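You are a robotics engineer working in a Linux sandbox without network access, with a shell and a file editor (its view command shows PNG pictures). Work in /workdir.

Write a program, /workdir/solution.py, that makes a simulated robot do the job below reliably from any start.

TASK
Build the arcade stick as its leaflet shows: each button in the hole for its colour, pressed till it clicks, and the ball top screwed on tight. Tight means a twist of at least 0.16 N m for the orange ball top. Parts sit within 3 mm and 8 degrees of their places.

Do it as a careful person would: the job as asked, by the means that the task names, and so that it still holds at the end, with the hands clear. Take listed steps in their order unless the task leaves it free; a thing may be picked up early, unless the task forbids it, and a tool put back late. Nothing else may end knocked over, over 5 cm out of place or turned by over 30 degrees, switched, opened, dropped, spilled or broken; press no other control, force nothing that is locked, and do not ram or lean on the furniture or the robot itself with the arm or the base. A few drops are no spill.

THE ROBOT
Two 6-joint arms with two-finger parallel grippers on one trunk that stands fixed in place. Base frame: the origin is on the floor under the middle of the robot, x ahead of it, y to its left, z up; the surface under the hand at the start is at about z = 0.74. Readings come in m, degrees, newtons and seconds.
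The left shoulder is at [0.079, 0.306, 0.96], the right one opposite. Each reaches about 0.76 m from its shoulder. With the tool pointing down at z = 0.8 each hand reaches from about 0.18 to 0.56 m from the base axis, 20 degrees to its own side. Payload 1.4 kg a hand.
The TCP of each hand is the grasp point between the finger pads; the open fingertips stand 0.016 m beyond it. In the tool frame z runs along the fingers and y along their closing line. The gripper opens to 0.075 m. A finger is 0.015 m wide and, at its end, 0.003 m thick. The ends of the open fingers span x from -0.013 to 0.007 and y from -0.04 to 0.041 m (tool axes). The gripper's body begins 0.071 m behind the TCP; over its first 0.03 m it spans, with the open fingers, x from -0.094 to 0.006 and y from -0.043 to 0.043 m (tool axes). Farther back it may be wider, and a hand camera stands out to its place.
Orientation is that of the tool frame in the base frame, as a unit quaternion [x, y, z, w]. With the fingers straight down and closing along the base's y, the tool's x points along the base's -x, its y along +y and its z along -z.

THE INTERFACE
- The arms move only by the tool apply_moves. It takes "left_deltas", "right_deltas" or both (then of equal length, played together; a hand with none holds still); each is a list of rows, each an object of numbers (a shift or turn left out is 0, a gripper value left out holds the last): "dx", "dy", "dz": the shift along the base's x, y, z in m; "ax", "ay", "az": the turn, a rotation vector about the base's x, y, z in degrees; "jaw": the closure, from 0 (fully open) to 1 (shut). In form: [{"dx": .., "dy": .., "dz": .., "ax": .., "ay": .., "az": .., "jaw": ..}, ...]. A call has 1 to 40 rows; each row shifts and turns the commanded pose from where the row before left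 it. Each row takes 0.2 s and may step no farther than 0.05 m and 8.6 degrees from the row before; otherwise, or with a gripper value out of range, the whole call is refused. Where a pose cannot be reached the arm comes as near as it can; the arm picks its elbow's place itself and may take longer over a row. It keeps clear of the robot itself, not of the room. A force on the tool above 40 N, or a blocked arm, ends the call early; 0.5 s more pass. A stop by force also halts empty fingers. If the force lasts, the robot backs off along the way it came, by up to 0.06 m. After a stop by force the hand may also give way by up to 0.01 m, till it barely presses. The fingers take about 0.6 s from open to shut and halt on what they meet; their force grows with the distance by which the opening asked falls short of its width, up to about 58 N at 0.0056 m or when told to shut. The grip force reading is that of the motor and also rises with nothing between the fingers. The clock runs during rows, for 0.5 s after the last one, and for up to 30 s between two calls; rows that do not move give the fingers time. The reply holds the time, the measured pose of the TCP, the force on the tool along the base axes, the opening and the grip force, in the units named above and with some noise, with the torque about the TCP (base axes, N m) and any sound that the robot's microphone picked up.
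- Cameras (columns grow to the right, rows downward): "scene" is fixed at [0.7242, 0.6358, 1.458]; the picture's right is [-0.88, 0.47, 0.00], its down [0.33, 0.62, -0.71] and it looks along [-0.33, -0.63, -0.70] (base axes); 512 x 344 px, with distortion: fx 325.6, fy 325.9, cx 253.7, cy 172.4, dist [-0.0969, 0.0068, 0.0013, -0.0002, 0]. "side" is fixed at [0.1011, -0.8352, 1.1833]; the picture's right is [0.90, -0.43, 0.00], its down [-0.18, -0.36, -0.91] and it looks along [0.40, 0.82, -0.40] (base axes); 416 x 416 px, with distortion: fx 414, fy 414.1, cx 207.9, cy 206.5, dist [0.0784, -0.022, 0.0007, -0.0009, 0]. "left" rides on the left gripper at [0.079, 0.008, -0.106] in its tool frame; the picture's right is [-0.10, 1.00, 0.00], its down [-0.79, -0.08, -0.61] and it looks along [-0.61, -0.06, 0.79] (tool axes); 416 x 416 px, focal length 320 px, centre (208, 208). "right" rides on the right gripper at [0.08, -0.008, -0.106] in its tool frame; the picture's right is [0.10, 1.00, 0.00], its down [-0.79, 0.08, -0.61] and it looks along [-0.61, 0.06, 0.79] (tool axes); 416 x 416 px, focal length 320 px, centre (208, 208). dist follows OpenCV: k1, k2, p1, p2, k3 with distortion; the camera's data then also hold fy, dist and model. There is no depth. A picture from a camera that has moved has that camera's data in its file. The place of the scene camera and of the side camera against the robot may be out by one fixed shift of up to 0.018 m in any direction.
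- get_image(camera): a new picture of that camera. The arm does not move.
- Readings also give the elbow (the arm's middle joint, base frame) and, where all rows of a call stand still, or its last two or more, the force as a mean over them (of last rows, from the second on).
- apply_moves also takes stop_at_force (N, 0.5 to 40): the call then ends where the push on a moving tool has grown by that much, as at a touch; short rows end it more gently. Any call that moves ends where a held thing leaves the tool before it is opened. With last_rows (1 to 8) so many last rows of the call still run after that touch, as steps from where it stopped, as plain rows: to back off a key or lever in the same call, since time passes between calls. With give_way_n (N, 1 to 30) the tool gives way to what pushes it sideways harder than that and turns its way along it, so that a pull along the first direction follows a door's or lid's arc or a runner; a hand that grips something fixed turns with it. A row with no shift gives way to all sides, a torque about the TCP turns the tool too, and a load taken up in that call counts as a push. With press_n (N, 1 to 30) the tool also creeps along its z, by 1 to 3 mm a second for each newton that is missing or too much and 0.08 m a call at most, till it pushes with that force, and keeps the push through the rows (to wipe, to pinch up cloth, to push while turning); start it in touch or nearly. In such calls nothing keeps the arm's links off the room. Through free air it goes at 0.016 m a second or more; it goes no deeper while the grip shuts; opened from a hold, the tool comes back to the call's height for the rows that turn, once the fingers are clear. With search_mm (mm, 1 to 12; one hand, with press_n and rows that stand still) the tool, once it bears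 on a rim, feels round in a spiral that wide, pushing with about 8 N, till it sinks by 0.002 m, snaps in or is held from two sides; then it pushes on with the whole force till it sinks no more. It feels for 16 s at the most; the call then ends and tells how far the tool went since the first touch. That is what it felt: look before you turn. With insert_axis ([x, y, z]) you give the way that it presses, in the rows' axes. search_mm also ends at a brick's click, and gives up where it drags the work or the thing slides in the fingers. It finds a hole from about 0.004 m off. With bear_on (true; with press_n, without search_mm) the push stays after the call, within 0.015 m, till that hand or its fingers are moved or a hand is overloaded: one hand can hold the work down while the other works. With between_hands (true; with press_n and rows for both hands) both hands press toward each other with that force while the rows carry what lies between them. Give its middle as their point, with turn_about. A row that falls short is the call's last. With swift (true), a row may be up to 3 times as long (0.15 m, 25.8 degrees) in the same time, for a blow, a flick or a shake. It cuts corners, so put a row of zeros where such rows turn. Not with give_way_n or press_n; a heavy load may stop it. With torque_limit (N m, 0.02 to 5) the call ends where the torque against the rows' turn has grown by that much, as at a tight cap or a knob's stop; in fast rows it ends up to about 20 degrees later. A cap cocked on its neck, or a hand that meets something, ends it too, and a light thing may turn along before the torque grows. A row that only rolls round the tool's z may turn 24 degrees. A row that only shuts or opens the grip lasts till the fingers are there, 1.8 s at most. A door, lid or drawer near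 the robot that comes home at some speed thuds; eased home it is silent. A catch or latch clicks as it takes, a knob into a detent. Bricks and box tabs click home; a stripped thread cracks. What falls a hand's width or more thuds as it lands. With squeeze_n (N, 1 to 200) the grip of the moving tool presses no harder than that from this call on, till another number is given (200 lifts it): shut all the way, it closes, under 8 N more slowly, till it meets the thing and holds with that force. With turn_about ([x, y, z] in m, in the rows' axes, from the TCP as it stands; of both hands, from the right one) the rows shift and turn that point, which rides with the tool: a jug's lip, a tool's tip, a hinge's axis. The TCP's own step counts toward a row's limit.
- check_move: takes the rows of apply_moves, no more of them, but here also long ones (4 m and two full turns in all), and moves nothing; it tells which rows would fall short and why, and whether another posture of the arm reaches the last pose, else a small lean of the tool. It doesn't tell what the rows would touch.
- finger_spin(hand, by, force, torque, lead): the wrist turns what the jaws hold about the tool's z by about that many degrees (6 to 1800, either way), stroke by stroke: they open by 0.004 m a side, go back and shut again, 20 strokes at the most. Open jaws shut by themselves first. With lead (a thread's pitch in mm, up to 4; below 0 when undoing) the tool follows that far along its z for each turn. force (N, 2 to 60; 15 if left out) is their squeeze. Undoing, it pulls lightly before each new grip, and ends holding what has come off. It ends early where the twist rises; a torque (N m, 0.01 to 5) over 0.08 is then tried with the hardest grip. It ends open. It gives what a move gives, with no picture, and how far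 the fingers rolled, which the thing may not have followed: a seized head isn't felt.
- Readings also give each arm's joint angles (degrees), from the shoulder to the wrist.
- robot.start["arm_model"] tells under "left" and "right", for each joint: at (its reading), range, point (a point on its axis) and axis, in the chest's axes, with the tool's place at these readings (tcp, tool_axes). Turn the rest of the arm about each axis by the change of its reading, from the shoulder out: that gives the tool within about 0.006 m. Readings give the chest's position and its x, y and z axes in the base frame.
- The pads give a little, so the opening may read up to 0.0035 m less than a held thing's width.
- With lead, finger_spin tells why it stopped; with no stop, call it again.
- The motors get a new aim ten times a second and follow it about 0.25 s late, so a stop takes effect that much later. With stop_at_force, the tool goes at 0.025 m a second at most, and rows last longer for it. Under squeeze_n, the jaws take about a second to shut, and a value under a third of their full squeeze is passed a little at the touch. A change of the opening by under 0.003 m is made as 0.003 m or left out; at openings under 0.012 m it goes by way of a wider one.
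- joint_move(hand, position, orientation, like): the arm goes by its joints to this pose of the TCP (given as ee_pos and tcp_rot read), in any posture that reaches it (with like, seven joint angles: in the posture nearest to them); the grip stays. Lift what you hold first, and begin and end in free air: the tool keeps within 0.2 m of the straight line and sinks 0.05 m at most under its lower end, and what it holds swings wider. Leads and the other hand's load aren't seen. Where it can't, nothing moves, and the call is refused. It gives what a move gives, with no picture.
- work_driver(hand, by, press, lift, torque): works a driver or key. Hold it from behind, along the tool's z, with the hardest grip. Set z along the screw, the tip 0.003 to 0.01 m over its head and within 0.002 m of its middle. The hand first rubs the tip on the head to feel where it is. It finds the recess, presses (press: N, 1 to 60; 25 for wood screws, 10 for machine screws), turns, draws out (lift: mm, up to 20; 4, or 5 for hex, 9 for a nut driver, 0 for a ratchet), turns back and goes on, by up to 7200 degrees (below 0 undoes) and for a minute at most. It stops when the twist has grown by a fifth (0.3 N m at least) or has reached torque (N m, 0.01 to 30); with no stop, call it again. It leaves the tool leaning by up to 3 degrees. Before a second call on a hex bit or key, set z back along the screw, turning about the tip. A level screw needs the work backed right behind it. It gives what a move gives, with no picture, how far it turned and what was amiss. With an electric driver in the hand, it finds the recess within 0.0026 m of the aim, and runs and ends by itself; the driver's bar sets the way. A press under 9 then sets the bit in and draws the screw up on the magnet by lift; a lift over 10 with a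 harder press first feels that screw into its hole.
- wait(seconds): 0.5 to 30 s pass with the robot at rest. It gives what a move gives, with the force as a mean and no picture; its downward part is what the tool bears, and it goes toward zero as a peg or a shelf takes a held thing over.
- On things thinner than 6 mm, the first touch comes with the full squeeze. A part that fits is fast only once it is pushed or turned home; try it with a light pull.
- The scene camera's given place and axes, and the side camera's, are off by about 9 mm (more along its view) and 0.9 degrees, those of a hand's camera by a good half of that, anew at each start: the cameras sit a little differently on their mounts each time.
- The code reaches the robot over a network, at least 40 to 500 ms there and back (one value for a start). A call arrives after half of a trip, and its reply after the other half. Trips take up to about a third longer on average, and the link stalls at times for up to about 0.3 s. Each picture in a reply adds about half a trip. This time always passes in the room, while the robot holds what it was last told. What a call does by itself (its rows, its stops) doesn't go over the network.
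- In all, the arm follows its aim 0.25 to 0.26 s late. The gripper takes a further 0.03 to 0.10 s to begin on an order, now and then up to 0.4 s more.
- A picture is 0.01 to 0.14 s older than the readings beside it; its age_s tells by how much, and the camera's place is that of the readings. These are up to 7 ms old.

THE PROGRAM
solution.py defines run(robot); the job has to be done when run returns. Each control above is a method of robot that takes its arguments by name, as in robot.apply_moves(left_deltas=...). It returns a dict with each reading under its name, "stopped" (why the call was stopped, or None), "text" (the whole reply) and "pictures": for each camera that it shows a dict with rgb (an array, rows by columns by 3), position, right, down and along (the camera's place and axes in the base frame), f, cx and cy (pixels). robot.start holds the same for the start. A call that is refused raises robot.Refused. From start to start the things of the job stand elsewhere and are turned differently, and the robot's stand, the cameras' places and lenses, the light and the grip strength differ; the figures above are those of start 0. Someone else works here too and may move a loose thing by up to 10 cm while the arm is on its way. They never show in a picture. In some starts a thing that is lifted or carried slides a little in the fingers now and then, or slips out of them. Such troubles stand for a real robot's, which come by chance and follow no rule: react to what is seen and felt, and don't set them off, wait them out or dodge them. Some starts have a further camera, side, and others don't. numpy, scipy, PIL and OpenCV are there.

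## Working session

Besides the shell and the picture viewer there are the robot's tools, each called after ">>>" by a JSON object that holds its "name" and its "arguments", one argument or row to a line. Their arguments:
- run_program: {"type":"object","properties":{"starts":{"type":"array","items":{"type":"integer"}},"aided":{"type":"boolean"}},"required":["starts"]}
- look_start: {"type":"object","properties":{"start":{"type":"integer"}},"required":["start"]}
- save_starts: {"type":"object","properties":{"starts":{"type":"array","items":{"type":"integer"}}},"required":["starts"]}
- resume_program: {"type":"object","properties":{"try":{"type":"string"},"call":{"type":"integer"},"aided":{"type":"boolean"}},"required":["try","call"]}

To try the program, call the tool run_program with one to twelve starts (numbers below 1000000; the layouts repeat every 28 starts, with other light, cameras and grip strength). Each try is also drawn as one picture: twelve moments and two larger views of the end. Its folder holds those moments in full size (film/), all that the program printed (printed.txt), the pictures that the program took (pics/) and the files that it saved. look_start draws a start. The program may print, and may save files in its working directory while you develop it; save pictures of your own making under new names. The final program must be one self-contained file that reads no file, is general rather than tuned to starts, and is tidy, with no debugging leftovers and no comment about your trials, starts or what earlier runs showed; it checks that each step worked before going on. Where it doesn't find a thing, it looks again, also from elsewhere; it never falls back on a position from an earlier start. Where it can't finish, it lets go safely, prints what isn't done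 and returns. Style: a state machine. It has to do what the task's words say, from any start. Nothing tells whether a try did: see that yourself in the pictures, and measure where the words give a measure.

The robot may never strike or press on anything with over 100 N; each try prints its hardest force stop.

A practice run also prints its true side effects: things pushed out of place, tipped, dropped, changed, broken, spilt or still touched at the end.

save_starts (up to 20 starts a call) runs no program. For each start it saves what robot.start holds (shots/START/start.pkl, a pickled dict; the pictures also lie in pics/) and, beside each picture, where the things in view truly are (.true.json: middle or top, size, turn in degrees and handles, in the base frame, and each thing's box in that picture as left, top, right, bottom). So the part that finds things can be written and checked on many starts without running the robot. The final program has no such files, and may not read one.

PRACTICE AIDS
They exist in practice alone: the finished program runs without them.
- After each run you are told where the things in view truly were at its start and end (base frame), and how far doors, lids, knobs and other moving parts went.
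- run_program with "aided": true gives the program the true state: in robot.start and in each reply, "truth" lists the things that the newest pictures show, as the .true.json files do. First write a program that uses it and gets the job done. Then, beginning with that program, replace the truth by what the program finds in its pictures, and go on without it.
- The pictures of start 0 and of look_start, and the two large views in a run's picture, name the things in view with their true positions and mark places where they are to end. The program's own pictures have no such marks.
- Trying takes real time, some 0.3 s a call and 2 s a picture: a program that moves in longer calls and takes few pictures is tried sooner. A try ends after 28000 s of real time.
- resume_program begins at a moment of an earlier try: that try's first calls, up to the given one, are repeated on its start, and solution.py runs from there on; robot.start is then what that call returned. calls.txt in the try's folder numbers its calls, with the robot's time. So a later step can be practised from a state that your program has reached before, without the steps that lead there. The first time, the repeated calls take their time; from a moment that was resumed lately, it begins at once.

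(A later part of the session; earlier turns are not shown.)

```bash
cd /workdir && cat src/m4_bench.py src/m4b_find.py
```

```text
# ---------------------------------------------------------------------------------------------
# The job, and what is known about the things on the table

@dataclass
class Step:
    """A step of the leaflet. Heights are those of the part's foot above the case's top."""
    name: str
    shape: Shape
    place: np.ndarray
    home: float
    rims: tuple            # the heights at which the part has to slip into or over something
    release: float         # the height at which it is let go
    care: float            # how much a leaning tool is to be avoided
    leeway: float = 0.0    # how far it stays short of home till it is pressed or screwed

    def seat(self, case, height=None):
        return case @ shift(*self.place, self.home if height is None else height)


def button_step(colour, shape, place):
    return Step(f'{colour} button', shape, place, -21 * MM, (0.0,), -10 * MM, 1.0, MM)


SHAFT_TIP, SHAFT_SHOULDER = 42 * MM, 32 * MM
STEPS = (
    [button_step(*step) for step in zip(('white', 'purple'), [SMALL_BUTTON] * 2, SMALL_HOLES)]
    + [button_step(colour, BIG_BUTTON, place) for colour, place in zip(
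        ('red', 'yellow', 'green', 'blue', 'green', 'blue', 'red', 'yellow'), BIG_HOLES)]
    + [Step('shaft cover', COVER, STICK, 0.0, (SHAFT_TIP, SHAFT_SHOULDER), 12 * MM, 4.0),
       Step('dust washer', WASHER, STICK, 0.0, (COVER.height,), 12 * MM, 4.0),
       Step('ball top', BALL, STICK, SHAFT_SHOULDER, (SHAFT_TIP,), 36 * MM, 4.0, 5 * MM),
       Step('palm rest', REST, PEGS.mean(0), 0.0, (8 * MM,), 0.0, 2.0)])
SHAPES = {step.name: step.shape for step in STEPS}


@dataclass(eq=False)
class Part:
    name: str
    shape: Shape
    guess: Guess
    studied: bool = False      # whether it has been looked at from close by where it lies

    @property
    def place(self):
        return carry(self.guess.pose, self.shape.middle[None])[0]


ARM_BASES = np.array([(0.06, 0.3), (0.06, -0.3)])
ROBOT_BODY = ([block(np.eye(4), (-0.11, -0.43, 0.80), (0.165, 0.43, 0.877)),
               drum(shift(-0.08), 0.05, 0.87, 1.6)]
              + [drum(shift(*base), 0.05, 0.87, 1.0) for base in ARM_BASES])


class Bench:
    """The case, the parts fitted to it, the loose parts and whatever else is in the way."""

    def __init__(self):
        self.case, self.fitted, self.loose = None, [], []
        self.terrain = self.rack = None       # the rack is where the washer was first seen

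    @property
    def steps(self):
        """The steps that are still to do."""
        return STEPS[len(self.fitted):]

    def missing(self):
        """The names of the parts that are needed and whose places are not known."""
        needed = Counter(step.name for step in self.steps)
        return list((needed - Counter(part.name for part in self.loose)).elements())

    def with_case(self, case):
        other = copy.copy(self)
        other.case = case
        return other

    def on_case(self):
        """Solids of what stands on the case."""
        solids = [drum(self.case @ shift(*STICK), 4.5 * MM, 0, SHAFT_TIP)]
        solids += [drum(self.case @ shift(*peg), 4 * MM, 0, 8 * MM) for peg in PEGS]
        return solids + [solid for step in self.fitted
                         for solid in step.shape.solids(step.seat(self.case))]

    def case_solid(self):
        return block(self.case, np.r_[-CASE_HALF, -CASE_HEIGHT], np.r_[CASE_HALF, 0])

    def things(self, without=None):
        """Solids of the things of the job."""
        solids = [solid for part in self.loose if part is not without
                  for solid in part.shape.solids(part.guess.pose)]
        return solids if self.case is None else solids + [self.case_solid()] + self.on_case()

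    def solids(self, without=None):
        return self.things(without) + ROBOT_BODY + [self.terrain] * (self.terrain is not None)


# ---------------------------------------------------------------------------------------------
# Finding the loose parts, and what else is on the table

WASHER_RACK = 14 * MM        # the washer comes on a board with rails of this height
BOARD_REACH = 90 * MM        # of that board, round the washer

# Colours, as log(red / green) and log(blue / green), with their spreads.
TINTS = {'red': (1.25, -0.4, 0.4, 0.4), 'yellow': (0.23, -1.7, 0.2, 0.65),
         'green': (-0.7, -0.8, 0.4, 0.4), 'blue': (-0.35, 0.55, 0.35, 0.35),
         'purple': (0.6, 0.7, 0.3, 0.4), 'orange': (0.75, -1.5, 0.2, 0.6),
         'white': (0.04, -0.1, 0.13, 0.22), 'black': (0.18, -0.28, 0.35, 0.5),
         'wood': (0.23, -0.42, 0.13, 0.22), 'brown': (0.3, -0.22, 0.2, 0.25)}

# For each kind of part: its colour, the height at which to look for it, the radius of a spot
# that it fills, and a radius beyond it (mm).
LOOKS = {**{f'{colour} button': (colour, 20, 11, 28)
            for colour in ('red', 'yellow', 'green', 'blue', 'purple', 'white')},
         'ball top': ('orange', 20, 11, 28), 'dust washer': ('white', 11, 20, 32),
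         'shaft cover': ('black', 11, 8, 24), 'palm rest': ('brown', 11, 0, 0)}

PATCH = CELL * np.moveaxis(np.mgrid[-28:29, -28:29], 0, -1)


def averaged(image, region):
    """For each cell of a map, its mean over a region of the PATCH round that cell."""
    margin = min(np.argwhere(region).min(), len(region) - 1 - np.argwhere(region).max())
    kernel = np.float32(region[margin:len(region) - margin, margin:len(region) - margin])
    return cv2.filter2D(np.float32(image), -1, kernel / kernel.sum(), borderType=cv2.BORDER_CONSTANT)


def ring(inner, outer):
    return (length(PATCH) >= inner) & (length(PATCH) <= outer)


def likeness(logs, shown, colour):
    """How much (up to 1) a map, given by the logarithms of its colours, shows a colour."""
    if colour == 'brown':
        return np.clip(logs @ [5, -10, 5], -1, 0.5)
    red, blue, red_spread, blue_spread = TINTS[colour]
    like = np.exp(-((logs[..., 0] - logs[..., 1] - red) / red_spread) ** 2
                  - ((logs[..., 2] - logs[..., 1] - blue) / blue_spread) ** 2)
    if colour in ('white', 'black'):
        light, around = logs[..., 2] if colour == 'white' else logs.max(2), ring(25 * MM, 45 * MM)
        contrast = light - averaged(light * shown, around) / (averaged(shown, around) + 1e-4)
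        like = like * np.clip(2 * contrast if colour == 'white' else -1.5 * contrast - 0.3, 0, 1)
    return like


def in_sight(view, points, bench):
    """Whether the view shows points, which the case or the robot's body may hide."""
    toward = unit(view.eye - points)
    shown = view.shows(view.project(points), 3) & (toward[..., 2] > np.sin(17 * DEG))
    points, toward, clear = points[shown], toward[shown], True
    for solid in (bench.case_solid(), ROBOT_BODY[0]):
        for height in solid.pose[2, 3] + solid.half[2] * np.array([-0.7, 0.2, 0.95]):
            way = np.maximum(height - points[:, 2:], 0) / toward[:, 2:]
            clear = clear & (solid.distance(points + way * toward) > 0)
    shown[shown] = clear
    return shown


def beyond_case(bench, places):
    return (abs((places - bench.case[:2, 3]) @ bench.case[:2, :2]) - CASE_HALF).max(-1)


def ground(bench, places):
    """The level of the table, or of the case's top, at places."""
    return TABLE + CASE_HEIGHT * (beyond_case(bench, places) < 0)


def colour_maps(views, bench, height, colours):
    """Maps of colours, as the views show them at a height over the ground; and where they do."""
    points = np.dstack([MAP_POINTS, ground(bench, MAP_POINTS) + height])
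    sums, total = np.zeros((len(colours),) + points.shape[:2]), np.zeros(points.shape[:2])
    for view in views:
        shown = in_sight(view, points, bench)
        image = sample(cv2.GaussianBlur(view.rgb, (0, 0), 1), view.project(points), cv2.INTER_LINEAR)
        weight = shown * (0.3 / length(points - view.eye)) ** 2
        sums += [weight * likeness(np.log(image + 8), shown, colour) for colour in colours]
        total += weight
    return dict(zip(colours, sums / (total + 0.1))), total > 0


def spot_votes(image, inner, outer):
    """How much a spot stands out against all sides."""
    sector = np.rint(bearing(PATCH) / (30 * DEG)) % 12
    sides = [averaged(image, ring(outer, outer + 14 * MM) & (sector == k)) for k in range(12)]
    return averaged(image, ring(0, inner)) - np.max(sides, 0)


def bar_votes(image, yaw):
    """How much a bar of the palm rest's size stands out against both sides."""
    local = PATCH @ turn('z', yaw)[:2, :2]
    beyond = (abs(local) - REST.half[:2]).max(-1)
    sides = [averaged(image, (beyond > 0) & (beyond < 25 * MM) & (sign * local[..., 1] > 0))
             for sign in (-1, 1)]
    return averaged(image, beyond < 0) - np.max(sides, 0)


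def likely_places(views, bench, names):
    """For each kind of part, where the views seem to show it: each a place and a yaw, the best first."""
    maps = {}
    for height in {LOOKS[name][1] for name in names}:
        colours = sorted({LOOKS[name][0] for name in names if LOOKS[name][1] == height})
        maps[height], seen = colour_maps(views, bench, height * MM, colours + ['wood'])
    floor = (maps[height]['wood'] > 0.15) | ~seen | (beyond_case(bench, MAP_POINTS) < 0)
    free = ((length(MAP_POINTS[..., None, :] - ARM_BASES).min(-1) < 0.77)
            & (abs(beyond_case(bench, MAP_POINTS)) > 6 * MM))
    for solid in bench.on_case():
        free &= solid.distance(np.dstack([MAP_POINTS, np.full(free.shape, solid.pose[2, 3])])) > 4 * MM
    holes = carry(bench.case, np.pad(np.vstack([SMALL_HOLES, BIG_HOLES]), [(0, 0), (0, 1)]))[:, :2]
    places = {}
    for name in names:
        colour, height, inner, outer = LOOKS[name]
        if inner:
            votes = spot_votes(maps[height][colour], inner * MM, outer * MM)[None]
        else:
            votes = np.array([bar_votes(maps[height][colour], yaw) for yaw in np.arange(0, 180, 5) * DEG])
        best = votes.max(0) * free * averaged(floor, ring(30 * MM, 60 * MM))
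        if colour == 'black':
            best *= length(MAP_POINTS[..., None, :] - holes).min(-1) > 26 * MM
        cells = np.argwhere((best == cv2.dilate(best, np.ones((9, 9)))) & (best > 0.12))
        places[name] = [(MAP_POINTS[i, j], votes[:, i, j].argmax() * np.pi / len(votes))
                        for i, j in cells[np.argsort(-best[tuple(cells.T)])][:12]]
    return places


def unobstructed(view, bench, points, part=None):
    """The view with those things masked that stand between it and the points of a part."""
    points = points[::len(points) // 24 + 1]
    way = points[:, None] + (view.eye - points)[:, None] * np.linspace(0.12, 1, 30)[:, None] ** 1.5
    return view.without(solid.corners() for solid in bench.things(part)
                        if solid.distance(way).min() < 0 < solid.distance(points).mean())


def best_views(views, bench, points, count, part=None):
    """The views that show the points of a part best, taken from places apart from each other."""
    middle, chosen = points.mean(0), []
    merits = [in_sight(view, points, bench).mean() ** 2 / length(middle - view.eye) for view in views]
    for k in np.argsort(merits)[::-1]:
        if merits[k] > max(0.3 * max(merits), 0.5) and len(chosen) < count and all(
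                length(views[k].eye - view.eye) > 30 * MM for view in chosen):
            view = unobstructed(views[k], bench, points, part)
            chosen += [view] * bool(view.shows(view.project(points), 2, BY_THING).mean() > 0.5)
    return chosen


def has_colour(view, points, colour):
    """Whether the view shows the colour, rather than the grey of the case, within the points."""
    inside = cv2.fillConvexPoly(0 * view.hidden, cv2.convexHull(np.int32(view.project(points))), 1)
    around = cv2.dilate(inside, np.ones((25, 25))) - inside
    inside, around = (view.rgb[mask > view.hidden] for mask in (inside, around))
    if not len(inside) or not len(around):
        return False
    logs = np.log(np.median(inside, 0) + 8)
    contrast = logs.mean() - np.log(np.percentile(around, 30) + 8)
    if colour in ('white', 'black'):
        return contrast > 0 if colour == 'white' else contrast < -0.15
    own, grey = (length(logs[::2] - logs[1] - TINTS[name][:2]) for name in (colour, 'white'))
    return own < 1.4 * grey


def fit_in_views(views, shape, guess, draws):
    """Fits a part to one view after the other; its score is then the mean over the views."""
    scores = []
    for view in views:
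        blur = transfer(view.eye, guess.pose[:3, 3]) @ view.arm.doubt(view.q)
        guess = fit_part(view, shape, guess, draws, blur)
        scores.append(guess.score - 0.004 * guess.surprise ** 2)
        if max(scores) < 0.2 * len(scores):
            break
    guess.score = sum(scores) / (len(views) + 0.3)
    return guess


def resting_guesses(shape, place, yaw, level):
    """The ways in which a part may lie at a place, the usual one first."""
    levels = [level + WASHER_RACK, level] if shape is WASHER and level == TABLE else [level]
    ways = [(yaw, tilt, level) for level in levels for tilt in shape.stands]
    ways += [(turned, tilt, level) for tilt in shape.lies
             for turned in np.arange(0, 180 if shape.reversible else 360, 30) * DEG]
    for turned, tilt, level in ways:
        middle = shift(*place) @ turn('z', turned) @ turn('y', tilt)
        pose = shape.resting(middle @ shift(z=-shape.height / 2), level)
        swing = 10 * DEG if tilt in shape.lies else 3 * DEG * (shape is REST)
        pivot = transfer(np.r_[place, level], pose[:3, 3])
        yield Guess(pose, pivot @ columns(6 * MM, 6 * MM, 0.5 * MM, 0, 0, swing))


def examine(views, bench, shape, place, yaw, habit, part=None):
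    """How the views show a part to lie at about a place; or None.

    habit is the edge score by which the usual way of lying is preferred to the others.
    """
    guesses = list(resting_guesses(shape, place, yaw, ground(bench, place)))
    views = best_views(views, bench, carry(guesses[0].pose, shape.hull()), 3, part)
    if not views:
        return None
    fits = [fit_in_views(views, shape, guess, 6) for guess in guesses]
    for fit in fits[1:]:
        fit.score -= habit
    return max(fits, key=lambda fit: fit.score)


def find_parts(views, bench, names, habit):
    """Looks for a loose part for each of the names, and notes on the bench those that it finds."""
    kinds = [name for name in LOOKS if name in names]
    for name, places in likely_places(views, bench, kinds).items():
        shape, count, fits = SHAPES[name], names.count(name), []
        for place, yaw in places:
            taken = [part.place for part in bench.loose] + [fit.pose[:3, 3] for fit in fits if fit.score > 0.4]
            if sum(fit.score > 0.55 for fit in fits) < count and all(
                    length(place - other[:2]) > 22 * MM for other in taken):
                fits += filter(None, [examine(views, bench, shape, place, yaw, habit)])
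        fits = sorted((fit for fit in fits if fit.score > 0.38), key=lambda fit: -fit.score)
        bench.loose += [Part(name, shape, fit, 'button' in name and fit.score > 0.5 and tilt_of(fit.pose) < DEG)
                        for fit in fits[:count]]


def find_hole(views, bench, centre):
    """The direction in which the views show the hole of the ball with that centre; or None."""
    rng = np.random.default_rng(0)
    directions = unit(rng.normal(size=(6000, 3)))
    across = unit(np.cross(directions, rng.normal(size=(6000, 3))))
    rim = circle(1, 0, 8)[:, :2] @ np.stack([across, np.cross(directions, across)], 1)
    mouths = centre + BALL.middle[2] * directions
    sums, total = 0, 0.3
    for view in views:
        fit = fit_in_views([view], BALL, Guess(shift(*centre - BALL.middle), columns(MM, MM, MM, 0, 0, 0)), 1)
        places = mouths + fit.seen[:3, 3] + BALL.middle - centre
        red = np.log(cv2.GaussianBlur(view.rgb[..., 0], (0, 0), 0.8) + 8)
        inner, outer = (sample(red, view.project(places[:, None] + radius * rim), cv2.INTER_LINEAR)
                        for radius in (1.6 * MM, 5 * MM))
        facing = (unit(view.eye - places) * directions).sum(1)
        weight = np.clip(facing - 0.3, 0, 1) * in_sight(view, places, bench) * (fit.score > 0.25)
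        sums, total = sums + weight * (outer.min(1) - inner.mean(1)), total + weight
    darkness = sums / total
    if np.max(darkness) < 0.12:
        return None
    near = directions @ directions[darkness.argmax()] > np.cos(20 * DEG)
    return unit(np.maximum(darkness - darkness.max() / 2, 0) * near @ directions)


def case_in(view, bench):
    """The case as the view shows it between what stands on it, near where it is thought to be."""
    view = view.without(solid.corners() for solid in bench.on_case())
    return fit_case(view, Guess(bench.case, columns(MM, MM, 0, 0, 0, 0.3 * DEG)))


def fit_at_seat(view, bench, step, leeway):
    """Whether the view shows a part in its seat, at most leeway short of home; and if it rather
    shows the part hanging above that, how."""
    height = step.home + leeway / 2
    head, seat = step.shape.head, step.seat(bench.case, height)
    points = carry(seat, head.hull())
    case = case_in(view.without([points]), bench)
    if case is None or not view.shows(view.project(points), 2).mean() > 0.3:
        return False, None
    there, swing = step.seat(case.pose, height), DEG * (head is REST)
    view = unobstructed(view, bench, points)
    play = columns(*leeway / 3 * UP + (0.6 * MM if case.matched > 40 else 1.2 * MM), 0, 0, swing / 2)
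    home = fit_part(view, head, Guess(there, play), draws=4)
    raised = shift(z=(step.rims[0] - height) / 2) @ there
    tilts = transfer(carry(raised, head.middle[None])[0], raised[:3, 3]) @ columns(0, 0, 0, 5 * DEG, 5 * DEG, swing)
    slack = np.c_[columns(0.8 * MM, 0.8 * MM, (step.rims[0] - height) / 3, 0, 0, 0), tilts[:, :3 * (head is not BALL)]]
    askew = fit_part(view, head, Guess(raised, slack), draws=60)
    for fit in (home, askew):
        fit.score *= has_colour(view, carry(fit.seen, head.hull()), LOOKS[step.name][0])
    if home.score > max(0.28, askew.score - 0.12) and home.surprise < 4:
        return True, None
    askew.pose = bench.case @ invert(case.pose) @ askew.pose
    return False, askew if askew.score > 0.4 else None


def hull_of(cells):
    """The cells of the map within the convex hull of some."""
    hull = np.zeros(cells.shape, np.uint8)
    return cv2.fillConvexPoly(hull, cv2.convexHull(np.int32(np.argwhere(cells)[:, ::-1])), 1) > 0


class Terrain:
    """Where the table is bare, and how high the things that are no part of the job may be."""

    def __init__(self, views, bench):
        points = np.dstack([MAP_POINTS, np.full(MAP_POINTS.shape[:2], TABLE + 10 * MM)])
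        known = np.min([solid.distance(points) for solid in bench.things()], 0) < 18 * MM
        points[..., 2] = TABLE
        wood, seen = np.zeros(known.shape), np.zeros(known.shape, bool)
        for view in views:
            view = view.without(carry(part.guess.pose, part.shape.hull()) for part in bench.loose
                                if view.frames(view.project(part.place), -40))
            shown = in_sight(view, points, bench)
            logs = np.log(sample(view.rgb, view.project(points), cv2.INTER_LINEAR) + 8)
            shown &= logs.mean(2) > 3.2
            wood, seen = np.maximum(wood, shown * likeness(logs, shown, 'wood')), seen | shown
        labels, _ = ndimage.label(ndimage.binary_opening(ndimage.median_filter(wood, 3) > 0.4) | known)
        self.bare = labels == np.bincount(labels[known]).argmax()
        self.firm = hull_of(known)         # between things that stand on it, the table is surely there
        taken = ndimage.binary_opening(seen & ~self.bare & hull_of(self.bare))
        heights = taken * (25 * MM + 2 * CELL * ndimage.distance_transform_edt(taken))
        levels = np.arange(27) * 2 * CELL
        self.field = 2 * CELL * ndimage.distance_transform_edt(
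            ndimage.maximum_filter(heights, 2)[::2, ::2, None] <= levels)
        self.low = np.r_[MAP_CORNER, TABLE]

    def distance(self, points):
        cells = np.moveaxis(points - self.low, -1, 0) / (2 * CELL)
        return ndimage.map_coordinates(self.field, cells, order=1, cval=1.0) - CELL

    def is_bare(self, points):
        return ndimage.map_coordinates(self.bare, ((points[:, :2] - MAP_CORNER) / CELL).T, order=0)

    def corners(self):
        return self.low + np.outer([0, 2 * CELL], self.field.shape)


def free_places(bench, solids, needed):
    """Places spread over the bare table, near the case, with so much room round them."""
    room = CELL * ndimage.distance_transform_edt(bench.terrain.bare)
    points = np.dstack([MAP_POINTS, np.full(room.shape, TABLE + 10 * MM)])
    for solid in solids:
        room = np.minimum(room, solid.distance(points))
    reach = length(MAP_POINTS[..., None, :] - ARM_BASES).min(-1)
    merit = np.minimum(room, needed + 30 * MM) - 0.3 * abs(reach - 0.38) - 0.1 * beyond_case(bench, MAP_POINTS)
    merit[(room < needed) | (abs(reach - 0.4) > 0.2) | (MAP_POINTS[..., 0] < 0.2) | ~bench.terrain.firm] = -np.inf
    places = []
    while len(places) < 12 and merit.max() > -np.inf:
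        places.append(MAP_POINTS[np.unravel_index(merit.argmax(), merit.shape)])
        merit[length(MAP_POINTS - places[-1]) < 80 * MM] = -np.inf
    return places


def spots_for(bench, part, lying):
    """Poses in which a part can be set down: standing, and if need be on its side."""
    shape, solids = part.shape, bench.solids(part)
    if bench.rack is not None:
        solids.append(drum(shift(*bench.rack), BOARD_REACH, -0.1, 0.1))
    places = free_places(bench, solids, min(length(shape.hull()[:, :2]).max(), 55 * MM) + 25 * MM)
    ways = [(place, yaw * DEG, 0.0) for place in places for yaw in range(0, 180, 20 if shape is REST else 180)]
    if lying:
        ways += [(place, yaw * DEG, tilt) for place in places[:3] for yaw in range(0, 360, 45)
                 for tilt in ((np.pi / 2,) if shape is BALL else shape.lies)]
    spots = [shape.resting(shift(*place) @ turn('z', yaw) @ turn('y', tilt) @ shift(z=-shape.height / 2), TABLE)
             for place, yaw, tilt in ways]
    if shape is REST:
        line = np.linspace(-1, 1, 12)[:, None] * [REST.half[0], 0, 0] + REST.middle
        spots = [spot for spot in spots
                 if min(solid.distance(carry(spot, line)).min() for solid in solids) > 40 * MM
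                 and bench.terrain.is_bare(carry(spot, line)).all()]
    return spots
```

```bash
cd /workdir && cat src/m5_hand.py
```

```text
# ---------------------------------------------------------------------------------------------
# What a hand can do

class Setback(Exception):
    """Something did not go as planned."""


HARDEST = 200              # N; asks for the gripper's full force
STILL = np.zeros(6)
PROBE = 10 * MM            # how far a part is sent past a rim, to tell whether it follows
FEELING = 1.5              # N; the push with which a part feels its way in
FINGERTIP = 16 * MM        # beyond the TCP
BALL_OPENING = BALL.width + 20 * MM
BALL_TORQUE = 0.3          # N m; well above the 0.16 that make the ball tight
MOST_BALL_TURNS = 7
SHAFT_OPENING = 32 * MM


class Hand:
    """An arm at work on the bench. The part that it holds has its guess in the tool's frame."""

    def __init__(self, arm, bench):
        self.arm, self.bench = arm, bench
        self.part, self.parked, self.tours = None, False, 0

    # -- getting about

    def look(self):
        reply = self.arm.link.call('get_image', camera=self.arm.side)
        return View(reply['pictures'][self.arm.side], self.arm)

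    def balls(self, opening=None):
        balls = hand_balls(self.arm, max(self.arm.opening, opening or 0))
        if self.part:
            points = carry(self.part.guess.pose, self.part.shape.hull())
            balls = np.vstack([balls, np.c_[points, np.zeros(len(points))]])
        return balls

    def expect(self, stopped):
        if stopped:
            raise Setback(f'the {self.arm.side} arm {stopped}')

    def travel(self, pose, opening=None):
        arm, self.parked = self.arm, False
        arm.get_in_step()
        path = find_path(arm, arm.q, arm.joints_for(pose), self.balls(opening), self.bench.solids())
        if path is None:
            raise Setback(f'the {arm.side} arm finds no free way')
        self.expect(arm.follow(path, opening=opening))
        if length(step_between(arm.command, arm.reading) / np.repeat([25 * MM, 6 * DEG], 3)) > 1:
            arm.in_step = False
            raise Setback(f'the {arm.side} arm falls short')

    def come_above(self, tool, opening=None, height=HOVER):
        self.travel(shift(*way_up(tool) * height) @ tool, opening)

    def rise(self, height=HOVER):
        """Lifts the tool, as far as the arm reaches."""
        arm = self.arm
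        q = arm.joints_for(rigid(np.eye(3), np.linspace(0, height, 6)[:, None] * way_up(arm.pose)) @ arm.pose)
        self.expect(arm.follow(q[:max(np.cumprod(arm.slack(q) > 0).sum(), 2)]))

    def station(self, heading, reach, height, pitch):
        """A pose of the tool round the arm's base; the heading counts toward the arm's own side."""
        heading *= np.sign(self.arm.chain.base[1]) * DEG
        place = self.arm.chain.base + [reach * np.cos(heading), reach * np.sin(heading), height]
        return tool_pose(place, heading, pitch * DEG)

    def park(self):
        if not self.parked:
            self.travel(self.station(60, 0.24, 1.0, 0))
            self.parked = True

    def views_from(self, poses):
        """Looks from those of the poses that the hand can get to."""
        for pose in poses:
            try:
                self.travel(pose, None if self.part else FULL_OPENING)
            except Setback:
                continue
            yield self.look()

    def views_of(self, target, nearest, count):
        self.tours += 1
        return self.views_from(vantages(self.arm, self.balls(FULL_OPENING), self.bench.solids(),
                                        target, nearest, count, self.tours))

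    def survey(self, swing):
        """Looks all round from high up; swing (degrees) turns the whole tour."""
        rounds = (0.25, 0.95, -17), (0.24, 1.03, 6), (0.41, 0.97, 12)
        return self.views_from(self.station(heading + swing, *pose)
                               for k, pose in enumerate(rounds)
                               for heading in range(100 - 12 * k, -55, -35)[::(-1) ** k])

    def get_clear(self):
        """Lifts the hand off what it may touch, with its part if it still holds that freely."""
        if self.part and (self.has_lost() or self.part.shape is BALL and self.is_caught()):
            self.part = None
        if not self.part:
            self.arm.grip(self.arm.opening + FINGER_ROOM)
        self.rise(np.clip(TABLE + 0.16 - self.arm.pose[2, 3], 0, 0.08))

    # -- taking and leaving parts

    def watch(self, part, drift):
        """Measures a loose part anew, after the camera may have drifted by so much."""
        points = carry(part.guess.pose, part.shape.hull())
        view = unobstructed(self.look(), self.bench, points, part)
        part.guess = part.guess.widened(columns(*[drift] * 3, 0, 0, 0))
        if part.shape is not REST and view.shows(view.project(points), 2, BY_THING).mean() < 0.6:
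            return
        fit = fit_part(view, part.shape, part.guess)
        if fit.score < 0.3 or fit.surprise > 5:
            self.bench.loose.remove(part)
            raise Setback(f'the {part.name} is not where it was seen')
        part.guess = fit

    def take(self, part, tool):
        arm, shape = self.arm, part.shape
        grasp, up = invert(part.guess.pose) @ tool, way_up(tool)
        self.come_above(tool, shape.width + FINGER_ROOM)
        blur = transfer(arm.camera(arm.q)[:3, 3], part.guess.pose[:3, 3]) @ arm.doubt(arm.q)
        part.guess = part.guess.widened(blur * np.repeat([[1], [0]], 3, 0), columns(3 * MM, 3 * MM, 0, 0, 0, 0))
        self.watch(part, 0.3 * MM)
        for height in (18 * MM, 0, 0):
            target = shift(*up * height) @ part.guess.pose @ grasp
            miss = length(target[:3, 3] - arm.pose[:3, 3])
            if miss > 2 * MM:
                self.expect(arm.descend(target))
                self.watch(part, 0.3 * MM + 0.005 * miss)
        self.bench.loose.remove(part)
        self.expect(arm.grip(0, squeeze_n=HARDEST))
        if not -5 * MM < arm.opening - shape.width < 2 * MM:
            raise Setback(f'the fingers have missed the {part.name}')
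        self.part = Part(part.name, shape, squared(shape, part.guess.carried(invert(arm.pose))))
        self.loosen(0.6 * MM, DEG)
        self.rise()

    def loosen(self, slide, tilt):
        """Allows for the held part having slid between the pads and turned about their line."""
        pivot = transfer(self.part.place, self.part.guess.pose[:3, 3])
        self.part.guess = self.part.guess.widened(columns(slide, 0.3 * MM, slide, 0, 0, 0),
                                                  pivot @ columns(0, 0, 0, 0.5 * DEG, tilt, 0.5 * DEG))

    def has_lost(self):
        return self.arm.opening < self.part.shape.width - 6 * MM

    def held_in(self, view):
        """The held part as the view shows it."""
        part = self.part
        if self.has_lost():
            raise Setback(f'the {part.name} has slipped out')
        fit = fit_part(view, part.shape, part.guess.carried(view.tool))
        if fit.score < 0.25 or fit.surprise > 3.5:
            self.loosen(3 * MM, 10 * DEG)
            fit = fit_part(view, part.shape, part.guess.carried(view.tool), draws=120)
            if fit.score < 0.2:
                raise Setback(f'the {part.name} cannot be made out in the fingers')
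            part.guess = fit.carried(invert(view.tool))
            self.loosen(0.3 * MM, DEG)
        return fit

    def let_go(self):
        part, self.part = self.part, None
        self.expect(self.arm.grip(part.shape.width + FINGER_ROOM))
        self.rise()

    def set_down(self, tool):
        """Sets the part on the table, where it would be with the tool at this pose."""
        arm, part = self.arm, self.part
        spot = tool @ part.guess.pose
        self.come_above(tool)
        view = self.look()
        inside = invert(view.tool) @ self.held_in(view).pose
        self.expect(arm.descend(shift(z=-3 * MM) @ spot @ invert(inside)))
        left = displaced(spot, step_between(spot, arm.pose @ inside) * [1, 1, 0, 0, 0, 1])
        guess = Guess(left, columns(MM, MM, 0.5 * MM, 0, 0, 2 * DEG * (part.shape is REST)))
        self.bench.loose.append(Part(part.name, part.shape, guess, part.shape is not BALL and tilt_of(left) < DEG))
        self.let_go()

    # -- fitting parts

    def aim(self, step):
        """Looks at the held part and the case. Returns the tool's pose, as a function of the
        part's height, that has the part above its seat."""
        view = self.look()
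        held = self.held_in(view)
        case = case_in(view.without([carry(held.seen, step.shape.hull())]), self.bench)
        if case is None or case.sought > 30 and case.share < 0.5:
            raise Setback('the case is not where it was seen')
        likes = step.seat(case.pose, 0) @ step.shape.likes
        seat = likes[(likes[:, :3, :3] * held.pose[:3, :3]).sum((1, 2)).argmax()]
        if step.shape is not REST:
            seat = seat @ turn('z', bearing((invert(seat) @ held.pose)[:3, 0]))
        tool = seat @ invert(held.pose) @ view.tool
        q = self.arm.joints_for(shift(z=step.release) @ tool)[None]
        if self.arm.slack(q) < 0 or clearance(self.arm, q, hand_balls(self.arm, self.arm.opening),
                                              self.bench.solids()) < -3 * MM:
            raise Setback(f'the {step.name} has shifted too far in the fingers')
        return lambda height: shift(z=height) @ tool

    def feel_in(self, tool_at, rim, widths):
        """Lowers the part on to a rim and, if need be, rubs it about on it. True once it is past."""
        arm, rows = self.arm, np.arange(1, 41)
        for width in widths:
            if width:
                spiral = width * MM * np.sin(rows * np.pi / 40) * np.exp(2j * np.pi * rows / 7 + 1j * width)
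                self.expect(arm.bear(shift(spiral.real, spiral.imag) @ tool_at(rim), -FEELING * UP))
            self.expect(arm.descend(tool_at(rim - PROBE)))
            if arm.pose[2, 3] < tool_at(rim - PROBE / 3)[2, 3]:
                return True
        return False

    def is_caught(self):
        """Whether the held part stays where it is under a light pull."""
        before = self.arm.pose
        self.expect(self.arm.go(shift(z=12 * MM) @ before, stride=3 * MM))
        return self.arm.pose[2, 3] - before[2, 3] < 4 * MM

    def insert(self, step, tool):
        """Puts the part into its seat, where it would be let go with the tool at this pose."""
        arm, top = self.arm, step.rims[0]
        above = shift(z=top - step.release) @ tool
        self.travel(shift(z=25 * MM) @ above)
        for widths in ((0, 3, 4.5), (0, 4, 6), (0, 5, 7)):
            self.expect(arm.descend(shift(z=12 * MM) @ above))
            tool_at = self.aim(step)
            if all(self.feel_in(tool_at, rim, widths) for rim in step.rims) or (
                    step.shape is BALL and self.is_caught()):
                self.expect(arm.descend(tool_at(step.release)))
                return self.let_go()
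            above = tool_at(top)
            self.expect(arm.go(shift(z=22 * MM) @ above, stride=5 * MM))
        raise Setback(f'the {step.name} does not go in')

    def press(self, tool):
        """Presses with the shut fingers, harder and harder. True once something has clicked."""
        arm = self.arm
        tool = tool @ shift(x=np.clip(35 * MM * tool[2, 0], -6 * MM, 6 * MM))      # to their lowest edge
        self.come_above(tool, 0, 20 * MM)
        self.expect(arm.descend(tool))
        arm.link.sounds.clear()
        for force in (15, 21, 28):
            ramp = force * np.r_[np.linspace(0, 1, 8), 1, 1, 0.6, 0.3, 0]
            self.expect(arm.bear(np.tile(tool, (len(ramp), 1, 1)), -ramp[:, None] * UP))
            if clicked := any('snap' in sound or 'click' in sound for sound in arm.link.sounds):
                break
        self.rise(35 * MM)
        return clicked

    def come_to(self, tool, opening):
        """Goes down to a pose that is meant against the case. Returns the correction that it needed."""
        self.come_above(tool, opening)
        case = case_in(self.look(), self.bench)
        if case is None or case.sought > 30 and case.share < 0.5:
            raise Setback('the case is not where it was seen')
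        correction = case.pose @ invert(self.bench.case)
        self.expect(self.arm.descend(correction @ tool))
        return correction

    def screw(self, stroke):
        """Turns the ball, stroke by stroke, till its twist has twice in a row stopped the hand at once."""
        arm, reached, turned, stops = self.arm, len(stroke) // 2, 0, 0
        stroke = arm.joints_for(self.come_to(stroke[reached], BALL_OPENING) @ stroke)
        while stops < 2:
            if turned > MOST_BALL_TURNS * 360 * DEG:
                raise Setback('the ball top does not get tight')
            arm.get_in_step()
            self.expect(arm.follow(stroke[:reached + 1:2][::-1], swing=8.3 * DEG))
            self.expect(arm.rows([STILL], opening=0, squeeze_n=HARDEST))
            if abs(arm.opening - BALL.width) > 6 * MM:
                raise Setback('the fingers have missed the ball top')
            stopped = arm.follow(stroke, torque_limit=BALL_TORQUE) or ''
            reached = length(stroke - arm.q).argmin()
            arm.grip(BALL_OPENING)
            if 'torque' not in stopped and 'left the tool' not in stopped:
                self.expect(stopped)
            stops = stops + 1 if 'torque' in stopped and reached * HEADING_STEP < 40 * DEG else 0
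            turned += max(reached * HEADING_STEP, 40 * DEG)
        self.rise()

    def drag(self, tool, way):
        """Slides the case over the table by its shaft, pulling harder till it has come along."""
        arm = self.arm
        self.come_to(tool, SHAFT_OPENING)
        self.expect(arm.grip(0, squeeze_n=HARDEST))
        if not 5 * MM < arm.opening < 17 * MM:
            raise Setback('the fingers have missed the shaft')
        start = arm.pose
        for force in np.arange(0, 20, 1.5):
            self.expect(arm.bear((shift(*way) @ start)[None], force * unit(way), stride=3 * MM))
            if (arm.pose - start)[:3, 3] @ unit(way) > length(way) - 3 * MM:
                break
        self.expect(arm.grip(SHAFT_OPENING))
        self.rise()


def squared(shape, inside):
    """The guess at a part in the tool's frame, once the pads have centred and squared it."""
    middle, rotation = carry(inside.pose, shape.middle[None])[0], inside.pose[:3, :3]
    across = rotation @ unit(rotation[1] * shape.faces)
    swing = transfer(middle, inside.pose[:3, 3]) @ np.r_[0, -middle[1], 0, np.cross(across, [0, 1, 0])]
    return Guess(displaced(inside.pose, swing), inside.doubt * np.c_[[1, 0, 1, 1, 1, 1]])
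```

```bash
cd /workdir && cat src/m6_builder.py
```

```text
# ---------------------------------------------------------------------------------------------
# The state machine

ROUGH_SPREAD = np.array([20 * MM, 20 * MM, 0, 0, 0, 4 * DEG])    # of a first guess at the case's pose
ROUGH_DOUBT = columns(*ROUGH_SPREAD)
RING_MIDDLES = np.array([(*middle, 0) for middle, _ in RINGS])
MOST_SETBACKS = 9          # in one step
AWKWARD = 11               # the cost of a hold from which on it pays to slide the case
MOST_SLIDE, MOST_SWING = 42 * MM, 18 * DEG      # of the case, from where it stood


def levelled(case):
    return shift(*case[:2, 3], TABLE + CASE_HEIGHT) @ turn('z', bearing(case[:3, 0]))


class Builder:
    """Each state is a method that returns the next state."""

    def __init__(self, robot):
        self.link, self.bench = Link(robot), Bench()
        self.hands = [Hand(Arm(self.link, side), self.bench) for side in SIDES]
        self.hand = self.hands[0]          # the one at work
        self.views, self.surveys = [], 0
        self.home = None                   # where the case stood before it was slid
        self.part = self.transfer = self.focus = None
        self.touched = False               # whether the step's part has been brought to its seat
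        self.setbacks, self.insertions, self.slides = Counter(), Counter(), Counter()

    def run(self):
        state = self.look_around
        while state:
            try:
                state = state()
            except (Setback, self.link.robot.Refused) as setback:
                print(f'Setback: {setback}.')
                self.setbacks[self.progress] += 1
                state = self.recover if self.setbacks[self.progress] <= MOST_SETBACKS else self.finish

    @property
    def progress(self):
        return len(self.bench.fitted)

    @property
    def step(self):
        return self.bench.steps[0]

    @property
    def arms(self):
        """The arms, the one at work first."""
        return [hand.arm for hand in sorted(self.hands, key=lambda hand: hand is not self.hand)]

    def use(self, arm):
        """Puts an arm to work, with the other out of its way."""
        for hand in self.hands:
            if hand.arm is not arm:
                hand.park()
        self.hand = next(hand for hand in self.hands if hand.arm is arm)
        return self.hand

    def hand_for(self, place):
        """The hand that is to look at a place."""
        if self.hand.part:
            return self.hand
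        return self.use(min(self.arms, key=lambda arm: length((place - arm.chain.base)[:2])
                            + 0.06 * (arm is not self.hand.arm)))

    # -- getting to know the scene

    def look_around(self):
        swing = (0, 12, -10)[self.surveys % 3]
        self.views = [view for arm in self.arms for view in self.use(arm).survey(swing)]
        self.surveys += 1
        return self.find_case

    def sees_case(self, pose):
        """Looks closely for the case near a pose, and notes it if the printed rings bear it out."""
        self.bench.case, steps = pose, []
        for view in self.hand_for(pose[:3, 3]).views_of(pose[:3, 3], 0.27, 4):
            fit = fit_case(view, Guess(pose, ROUGH_DOUBT))
            if fit and fit.matched > 180 - 4 * self.progress and fit.share > 0.7 - 0.012 * self.progress:
                if self.bench.terrain and length(carry(fit.pose, RING_MIDDLES) - carry(pose, RING_MIDDLES)).max() < 2 * MM:
                    return True
                steps.append(step_between(pose, levelled(fit.pose)))
                self.views.append(view)
                if not view.arm.calibrated:
                    break
        if steps:
            self.bench.case = levelled(displaced(pose, np.median(steps, 0)))
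        return bool(steps)

    def find_case(self):
        self.hand.park()
        fixed = [View(self.link.call('get_image', camera=name)['pictures'][name])
                 for name in ('scene', 'side') if name in self.link.robot.start['pictures']]
        known = [] if self.bench.case is None else [self.bench.case]
        if any(map(self.sees_case, known)) or any(map(self.sees_case, case_candidates(fixed + self.views)[:5])):
            return self.bring if self.hand.part else self.calibrate
        self.bench.case = None
        raise Setback('the case is not to be seen')

    def calibrate(self):
        """Has each arm look at the case from many postures, and fits its errors to what it sees."""
        for arm in self.arms:
            rough, earlier = self.bench.case, [view for view in self.views if view.arm is arm]
            close = list(self.use(arm).views_of(rough[:3, 3], 0.2, 3 if arm.calibrated else 7))
            self.views += close
            if arm.calibrated:
                continue
            spread = ROUGH_SPREAD * (1e-3 if any(other.calibrated for other in self.arms) else 1)
            arm.sightings, arm.finger_fit = [], fit_fingers(arm, close + earlier[::4])
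            for view in close + earlier:
                view.relocate()
                doubt = ROUGH_DOUBT / (1 + len(arm.sightings)) ** 2
                sighting = sight_case(view, Guess(self.bench.case, doubt))
                if sighting:
                    arm.sightings.append(sighting)
                    self.bench.case = arm.calibrate(rough, spread)
            if not arm.calibrated:
                raise Setback(f'the {arm.side} arm cannot be calibrated')
        for view in self.views:
            view.relocate()
        return self.take_stock

    def take_stock(self):
        bench = self.bench
        bench.loose, bench.terrain = [], None
        find_parts(self.views, bench, bench.missing(), habit=0.1)
        bench.terrain = Terrain(self.views, bench)
        if bench.rack is None:
            bench.rack = next((part.place for part in bench.loose if part.shape is WASHER), None)
        return self.choose

    # -- fetching a part

    def choose(self):
        if not self.bench.steps:
            return self.finish
        seat = self.step.seat(self.bench.case)[:3, 3]
        parts = [part for part in self.bench.loose if part.name == self.step.name]
        if not parts:
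            self.focus = seat
            raise Setback(f'the {self.step.name} is not to be seen')
        self.part = min(parts, key=lambda part: length(part.place - seat))
        self.focus = self.part.place
        return self.plan if self.part.studied else self.study

    def study(self):
        """Looks at the part from several sides, to see just how it lies."""
        part, shape = self.part, self.part.shape
        views = list(self.hand_for(part.place).views_of(part.place, 0.14 + shape.hull()[:, 0].max(),
                                                        4 if shape is BALL else 2))
        fit = examine(views, self.bench, shape, part.place[:2], bearing(part.guess.pose[:3, 0]), 0.04, part)
        if fit is None or fit.score < 0.35:
            self.bench.loose.remove(part)
            raise Setback(f'the {part.name} is not where it was seen')
        part.guess, part.studied = fit, True
        hole = find_hole(views, self.bench, part.place) if shape is BALL else None
        if hole is not None:
            turned = shift(*part.place) @ turn('z', bearing(-hole)) @ turn('y', np.arccos(-hole[2]))
            part.guess = Guess(shape.resting(turned @ shift(*-shape.middle), ground(self.bench, part.place[:2])),
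                               fit.doubt)
        return self.plan

    def plan(self):
        bench, step, part = self.bench, self.step, self.part
        if self.slides[self.progress] < 2 and self.awkward_steps():
            self.slides[self.progress] += 1
            return self.make_room
        tilt = tilt_of(part.guess.pose)
        self.transfer = plan_transfer(
            self.arms, step, part.guess.pose, step.seat(bench.case, step.release),
            lambda: spots_for(bench, part, lying=tilt > 100 * DEG), bench.solids(part),
            direct=part.shape is not BALL or tilt < DEG)
        if self.transfer.cost == np.inf:
            bench.loose.remove(part)
            raise Setback(f'the {part.name} is out of reach')
        return self.pick

    def awkwardness(self, step, bench):
        """The cost of the harder end of a step: of taking its part, or of holding it at its seat."""
        part = self.part if step is self.step else next(
            (part for part in bench.loose if part.name == step.name), None)
        poses = [step.seat(bench.case, step.release)] + ([part.guess.pose] if part else [])
        return max(min(holding_costs(arm, step.shape, pose, bench.solids(part))[0].min()
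                       for arm in self.arms) for pose in poses)

    def awkward_steps(self):
        """The steps for which the case had better stand elsewhere. As the ball will cover the
        shaft, the steps after it are thought of in time."""
        steps = {COVER: self.bench.steps, BALL: self.bench.steps, REST: []}.get(self.step.shape, [self.step])
        return [step for step in steps if self.awkwardness(step, self.bench) > AWKWARD]

    def make_room(self):
        """Slides the case a little, if that brings a part or its seat within reach."""
        bench, steps = self.bench, self.awkward_steps()
        self.home = bench.case if self.home is None else self.home

        def cost(way):
            moved = bench.with_case(dragged(bench.case, way))
            step = step_between(self.home, moved.case)
            gap = min(moved.case_solid().distance(carry(part.guess.pose, part.shape.hull())).min()
                      for part in bench.loose)
            if way.any() and (length(step[:3]) > MOST_SLIDE or length(step[3:]) > MOST_SWING or gap < 6 * MM):
                return np.inf
            return (sum(min(self.awkwardness(step, moved), 30) for step in steps)
                    + length(way) / (20 * MM) + 6 * max(1 - gap / (20 * MM), 0) * way.any())

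        way = min([np.zeros(3), *np.vstack([circle(far * MM, 0, 18) for far in (20, 30, 40)])], key=cost)
        handle = carry(bench.case, np.r_[STICK, 24 * MM][None])[0]
        touch = plan_touch(self.arms, handle, 6 * MM, SHAFT_OPENING, bench.solids())
        if not way.any() or touch is None:
            self.slides[self.progress] = 2
            return self.plan
        self.use(touch[0]).drag(touch[1], way)
        bench.case = dragged(bench.case, way)
        return self.plan if self.sees_case(bench.case) else self.look_around

    def pick(self):
        self.use(self.transfer.arm).take(self.part, self.transfer.take)
        return self.bring if self.transfer.spot is None else self.hand_over

    def hand_over(self):
        """Sets the part down where it can be taken in a better way."""
        tool = plan_delivery(self.hand.arm, self.hand.part, self.transfer.spot, self.bench.solids())
        if tool is None:
            return self.put_aside
        self.hand.set_down(tool)
        return self.choose

    def put_aside(self):
        hand, bench = self.hand, self.bench
        for lying in (False, True):
            tool = plan_delivery(hand.arm, hand.part, spots_for(bench, hand.part, lying), bench.solids())
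            if tool is not None:
                hand.set_down(tool)
                return self.choose
        raise Setback(f'there is no place for the {hand.part.name}')

    # -- fitting it

    def bring(self):
        hand, step = self.hand, self.step
        seat = step.seat(self.bench.case, step.release)
        tool = plan_delivery(hand.arm, hand.part, seat, self.bench.solids(), step.care)
        if tool is None or self.insertions[hand.part] >= 2:
            return self.put_aside
        self.insertions[hand.part] += 1
        self.focus, self.touched = seat[:3, 3], True
        hand.insert(step, tool)
        return self.inspect

    def seated(self, leeway):
        """Whether the part is seen in its seat. If it is seen askew there, it is noted as loose."""
        step, fits = self.step, []
        seat = step.seat(self.bench.case)
        for view in itertools.chain([self.hand.look()], self.views_of_seat(seat)):
            home, askew = fit_at_seat(view, self.bench, step, leeway)
            if home:
                return True
            fits += filter(None, [askew])
        if len(fits) > 1 and step.shape is not BALL:
            self.bench.loose.append(Part(step.name, step.shape, max(fits, key=lambda fit: fit.score), True))
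        return False

    def views_of_seat(self, seat):
        yield from self.hand_for(seat[:3, 3]).views_of(seat[:3, 3], 0.17, 3)

    def inspect(self):
        if not self.seated(self.step.leeway):
            raise Setback(f'the {self.step.name} is not in its seat')
        return self.secure

    def secure(self):
        return {BIG_BUTTON: self.press, SMALL_BUTTON: self.press, BALL: self.screw}.get(self.step.shape, self.tick_off)

    def press(self):
        step = self.step
        cap = step.seat(self.bench.case)[:3, 3] + (step.shape.height + MM) * UP
        touch = plan_touch(self.arms, cap, FINGERTIP, 0, self.bench.solids())
        if touch is None or not self.use(touch[0]).press(touch[1]):
            raise Setback(f'the {step.name} has not clicked')
        return self.tick_off

    def screw(self):
        step = self.step
        centre = step.seat(self.bench.case, (step.home + step.release) / 2)[:3, 3] + BALL.middle
        plan = plan_stroke(self.arms, centre, BALL_OPENING, self.bench.solids())
        if plan is None:
            raise Setback('no arm can turn the ball top')
        self.use(plan[0]).screw(plan[1])
        if not self.seated(0):
            raise Setback('the ball top is not down on the shaft')
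        return self.tick_off

    def tick_off(self):
        print(f'Fitted: {self.step.name}.')
        self.bench.fitted.append(self.step)
        self.touched = False
        return self.choose

    # -- when something has gone wrong

    def recover(self):
        """Gets the hand clear, and makes sure of the case."""
        hand = self.hand
        if hand.part and hand.has_lost():
            self.focus = hand.arm.pose[:3, 3]
        hand.get_clear()
        if self.bench.terrain is None or self.bench.case is None or not self.sees_case(self.bench.case):
            return self.look_around
        return self.bring if hand.part else self.search

    def search(self):
        """Looks for a part that is missing: in its seat, round the place of the trouble, all over."""
        bench, step = self.bench, self.step
        if self.touched and step.name in bench.missing() and self.seated(step.leeway):
            return self.secure
        if step.name in bench.missing():
            focus = np.r_[self.focus[:2], ground(bench, self.focus[:2])]
            find_parts(list(self.hand_for(focus).views_of(focus, 0.28, 4)), bench, bench.missing(), habit=0.04)
        return self.look_around if step.name in bench.missing() else self.choose

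    def finish(self):
        """Sets down what is held, gets the hands out of the way and tells what is not done."""
        for action in (self.hand.get_clear, lambda: self.hand.part and self.put_aside(),
                       *(hand.park for hand in self.hands)):
            try:
                action()
            except (Setback, self.link.robot.Refused) as setback:
                print(f'Setback: {setback}.')
        left = ', '.join(step.name for step in self.bench.steps)
        print(f'Not done: {left}.' if left else 'The arcade stick is built.')


def run(robot):
    Builder(robot).run()
```

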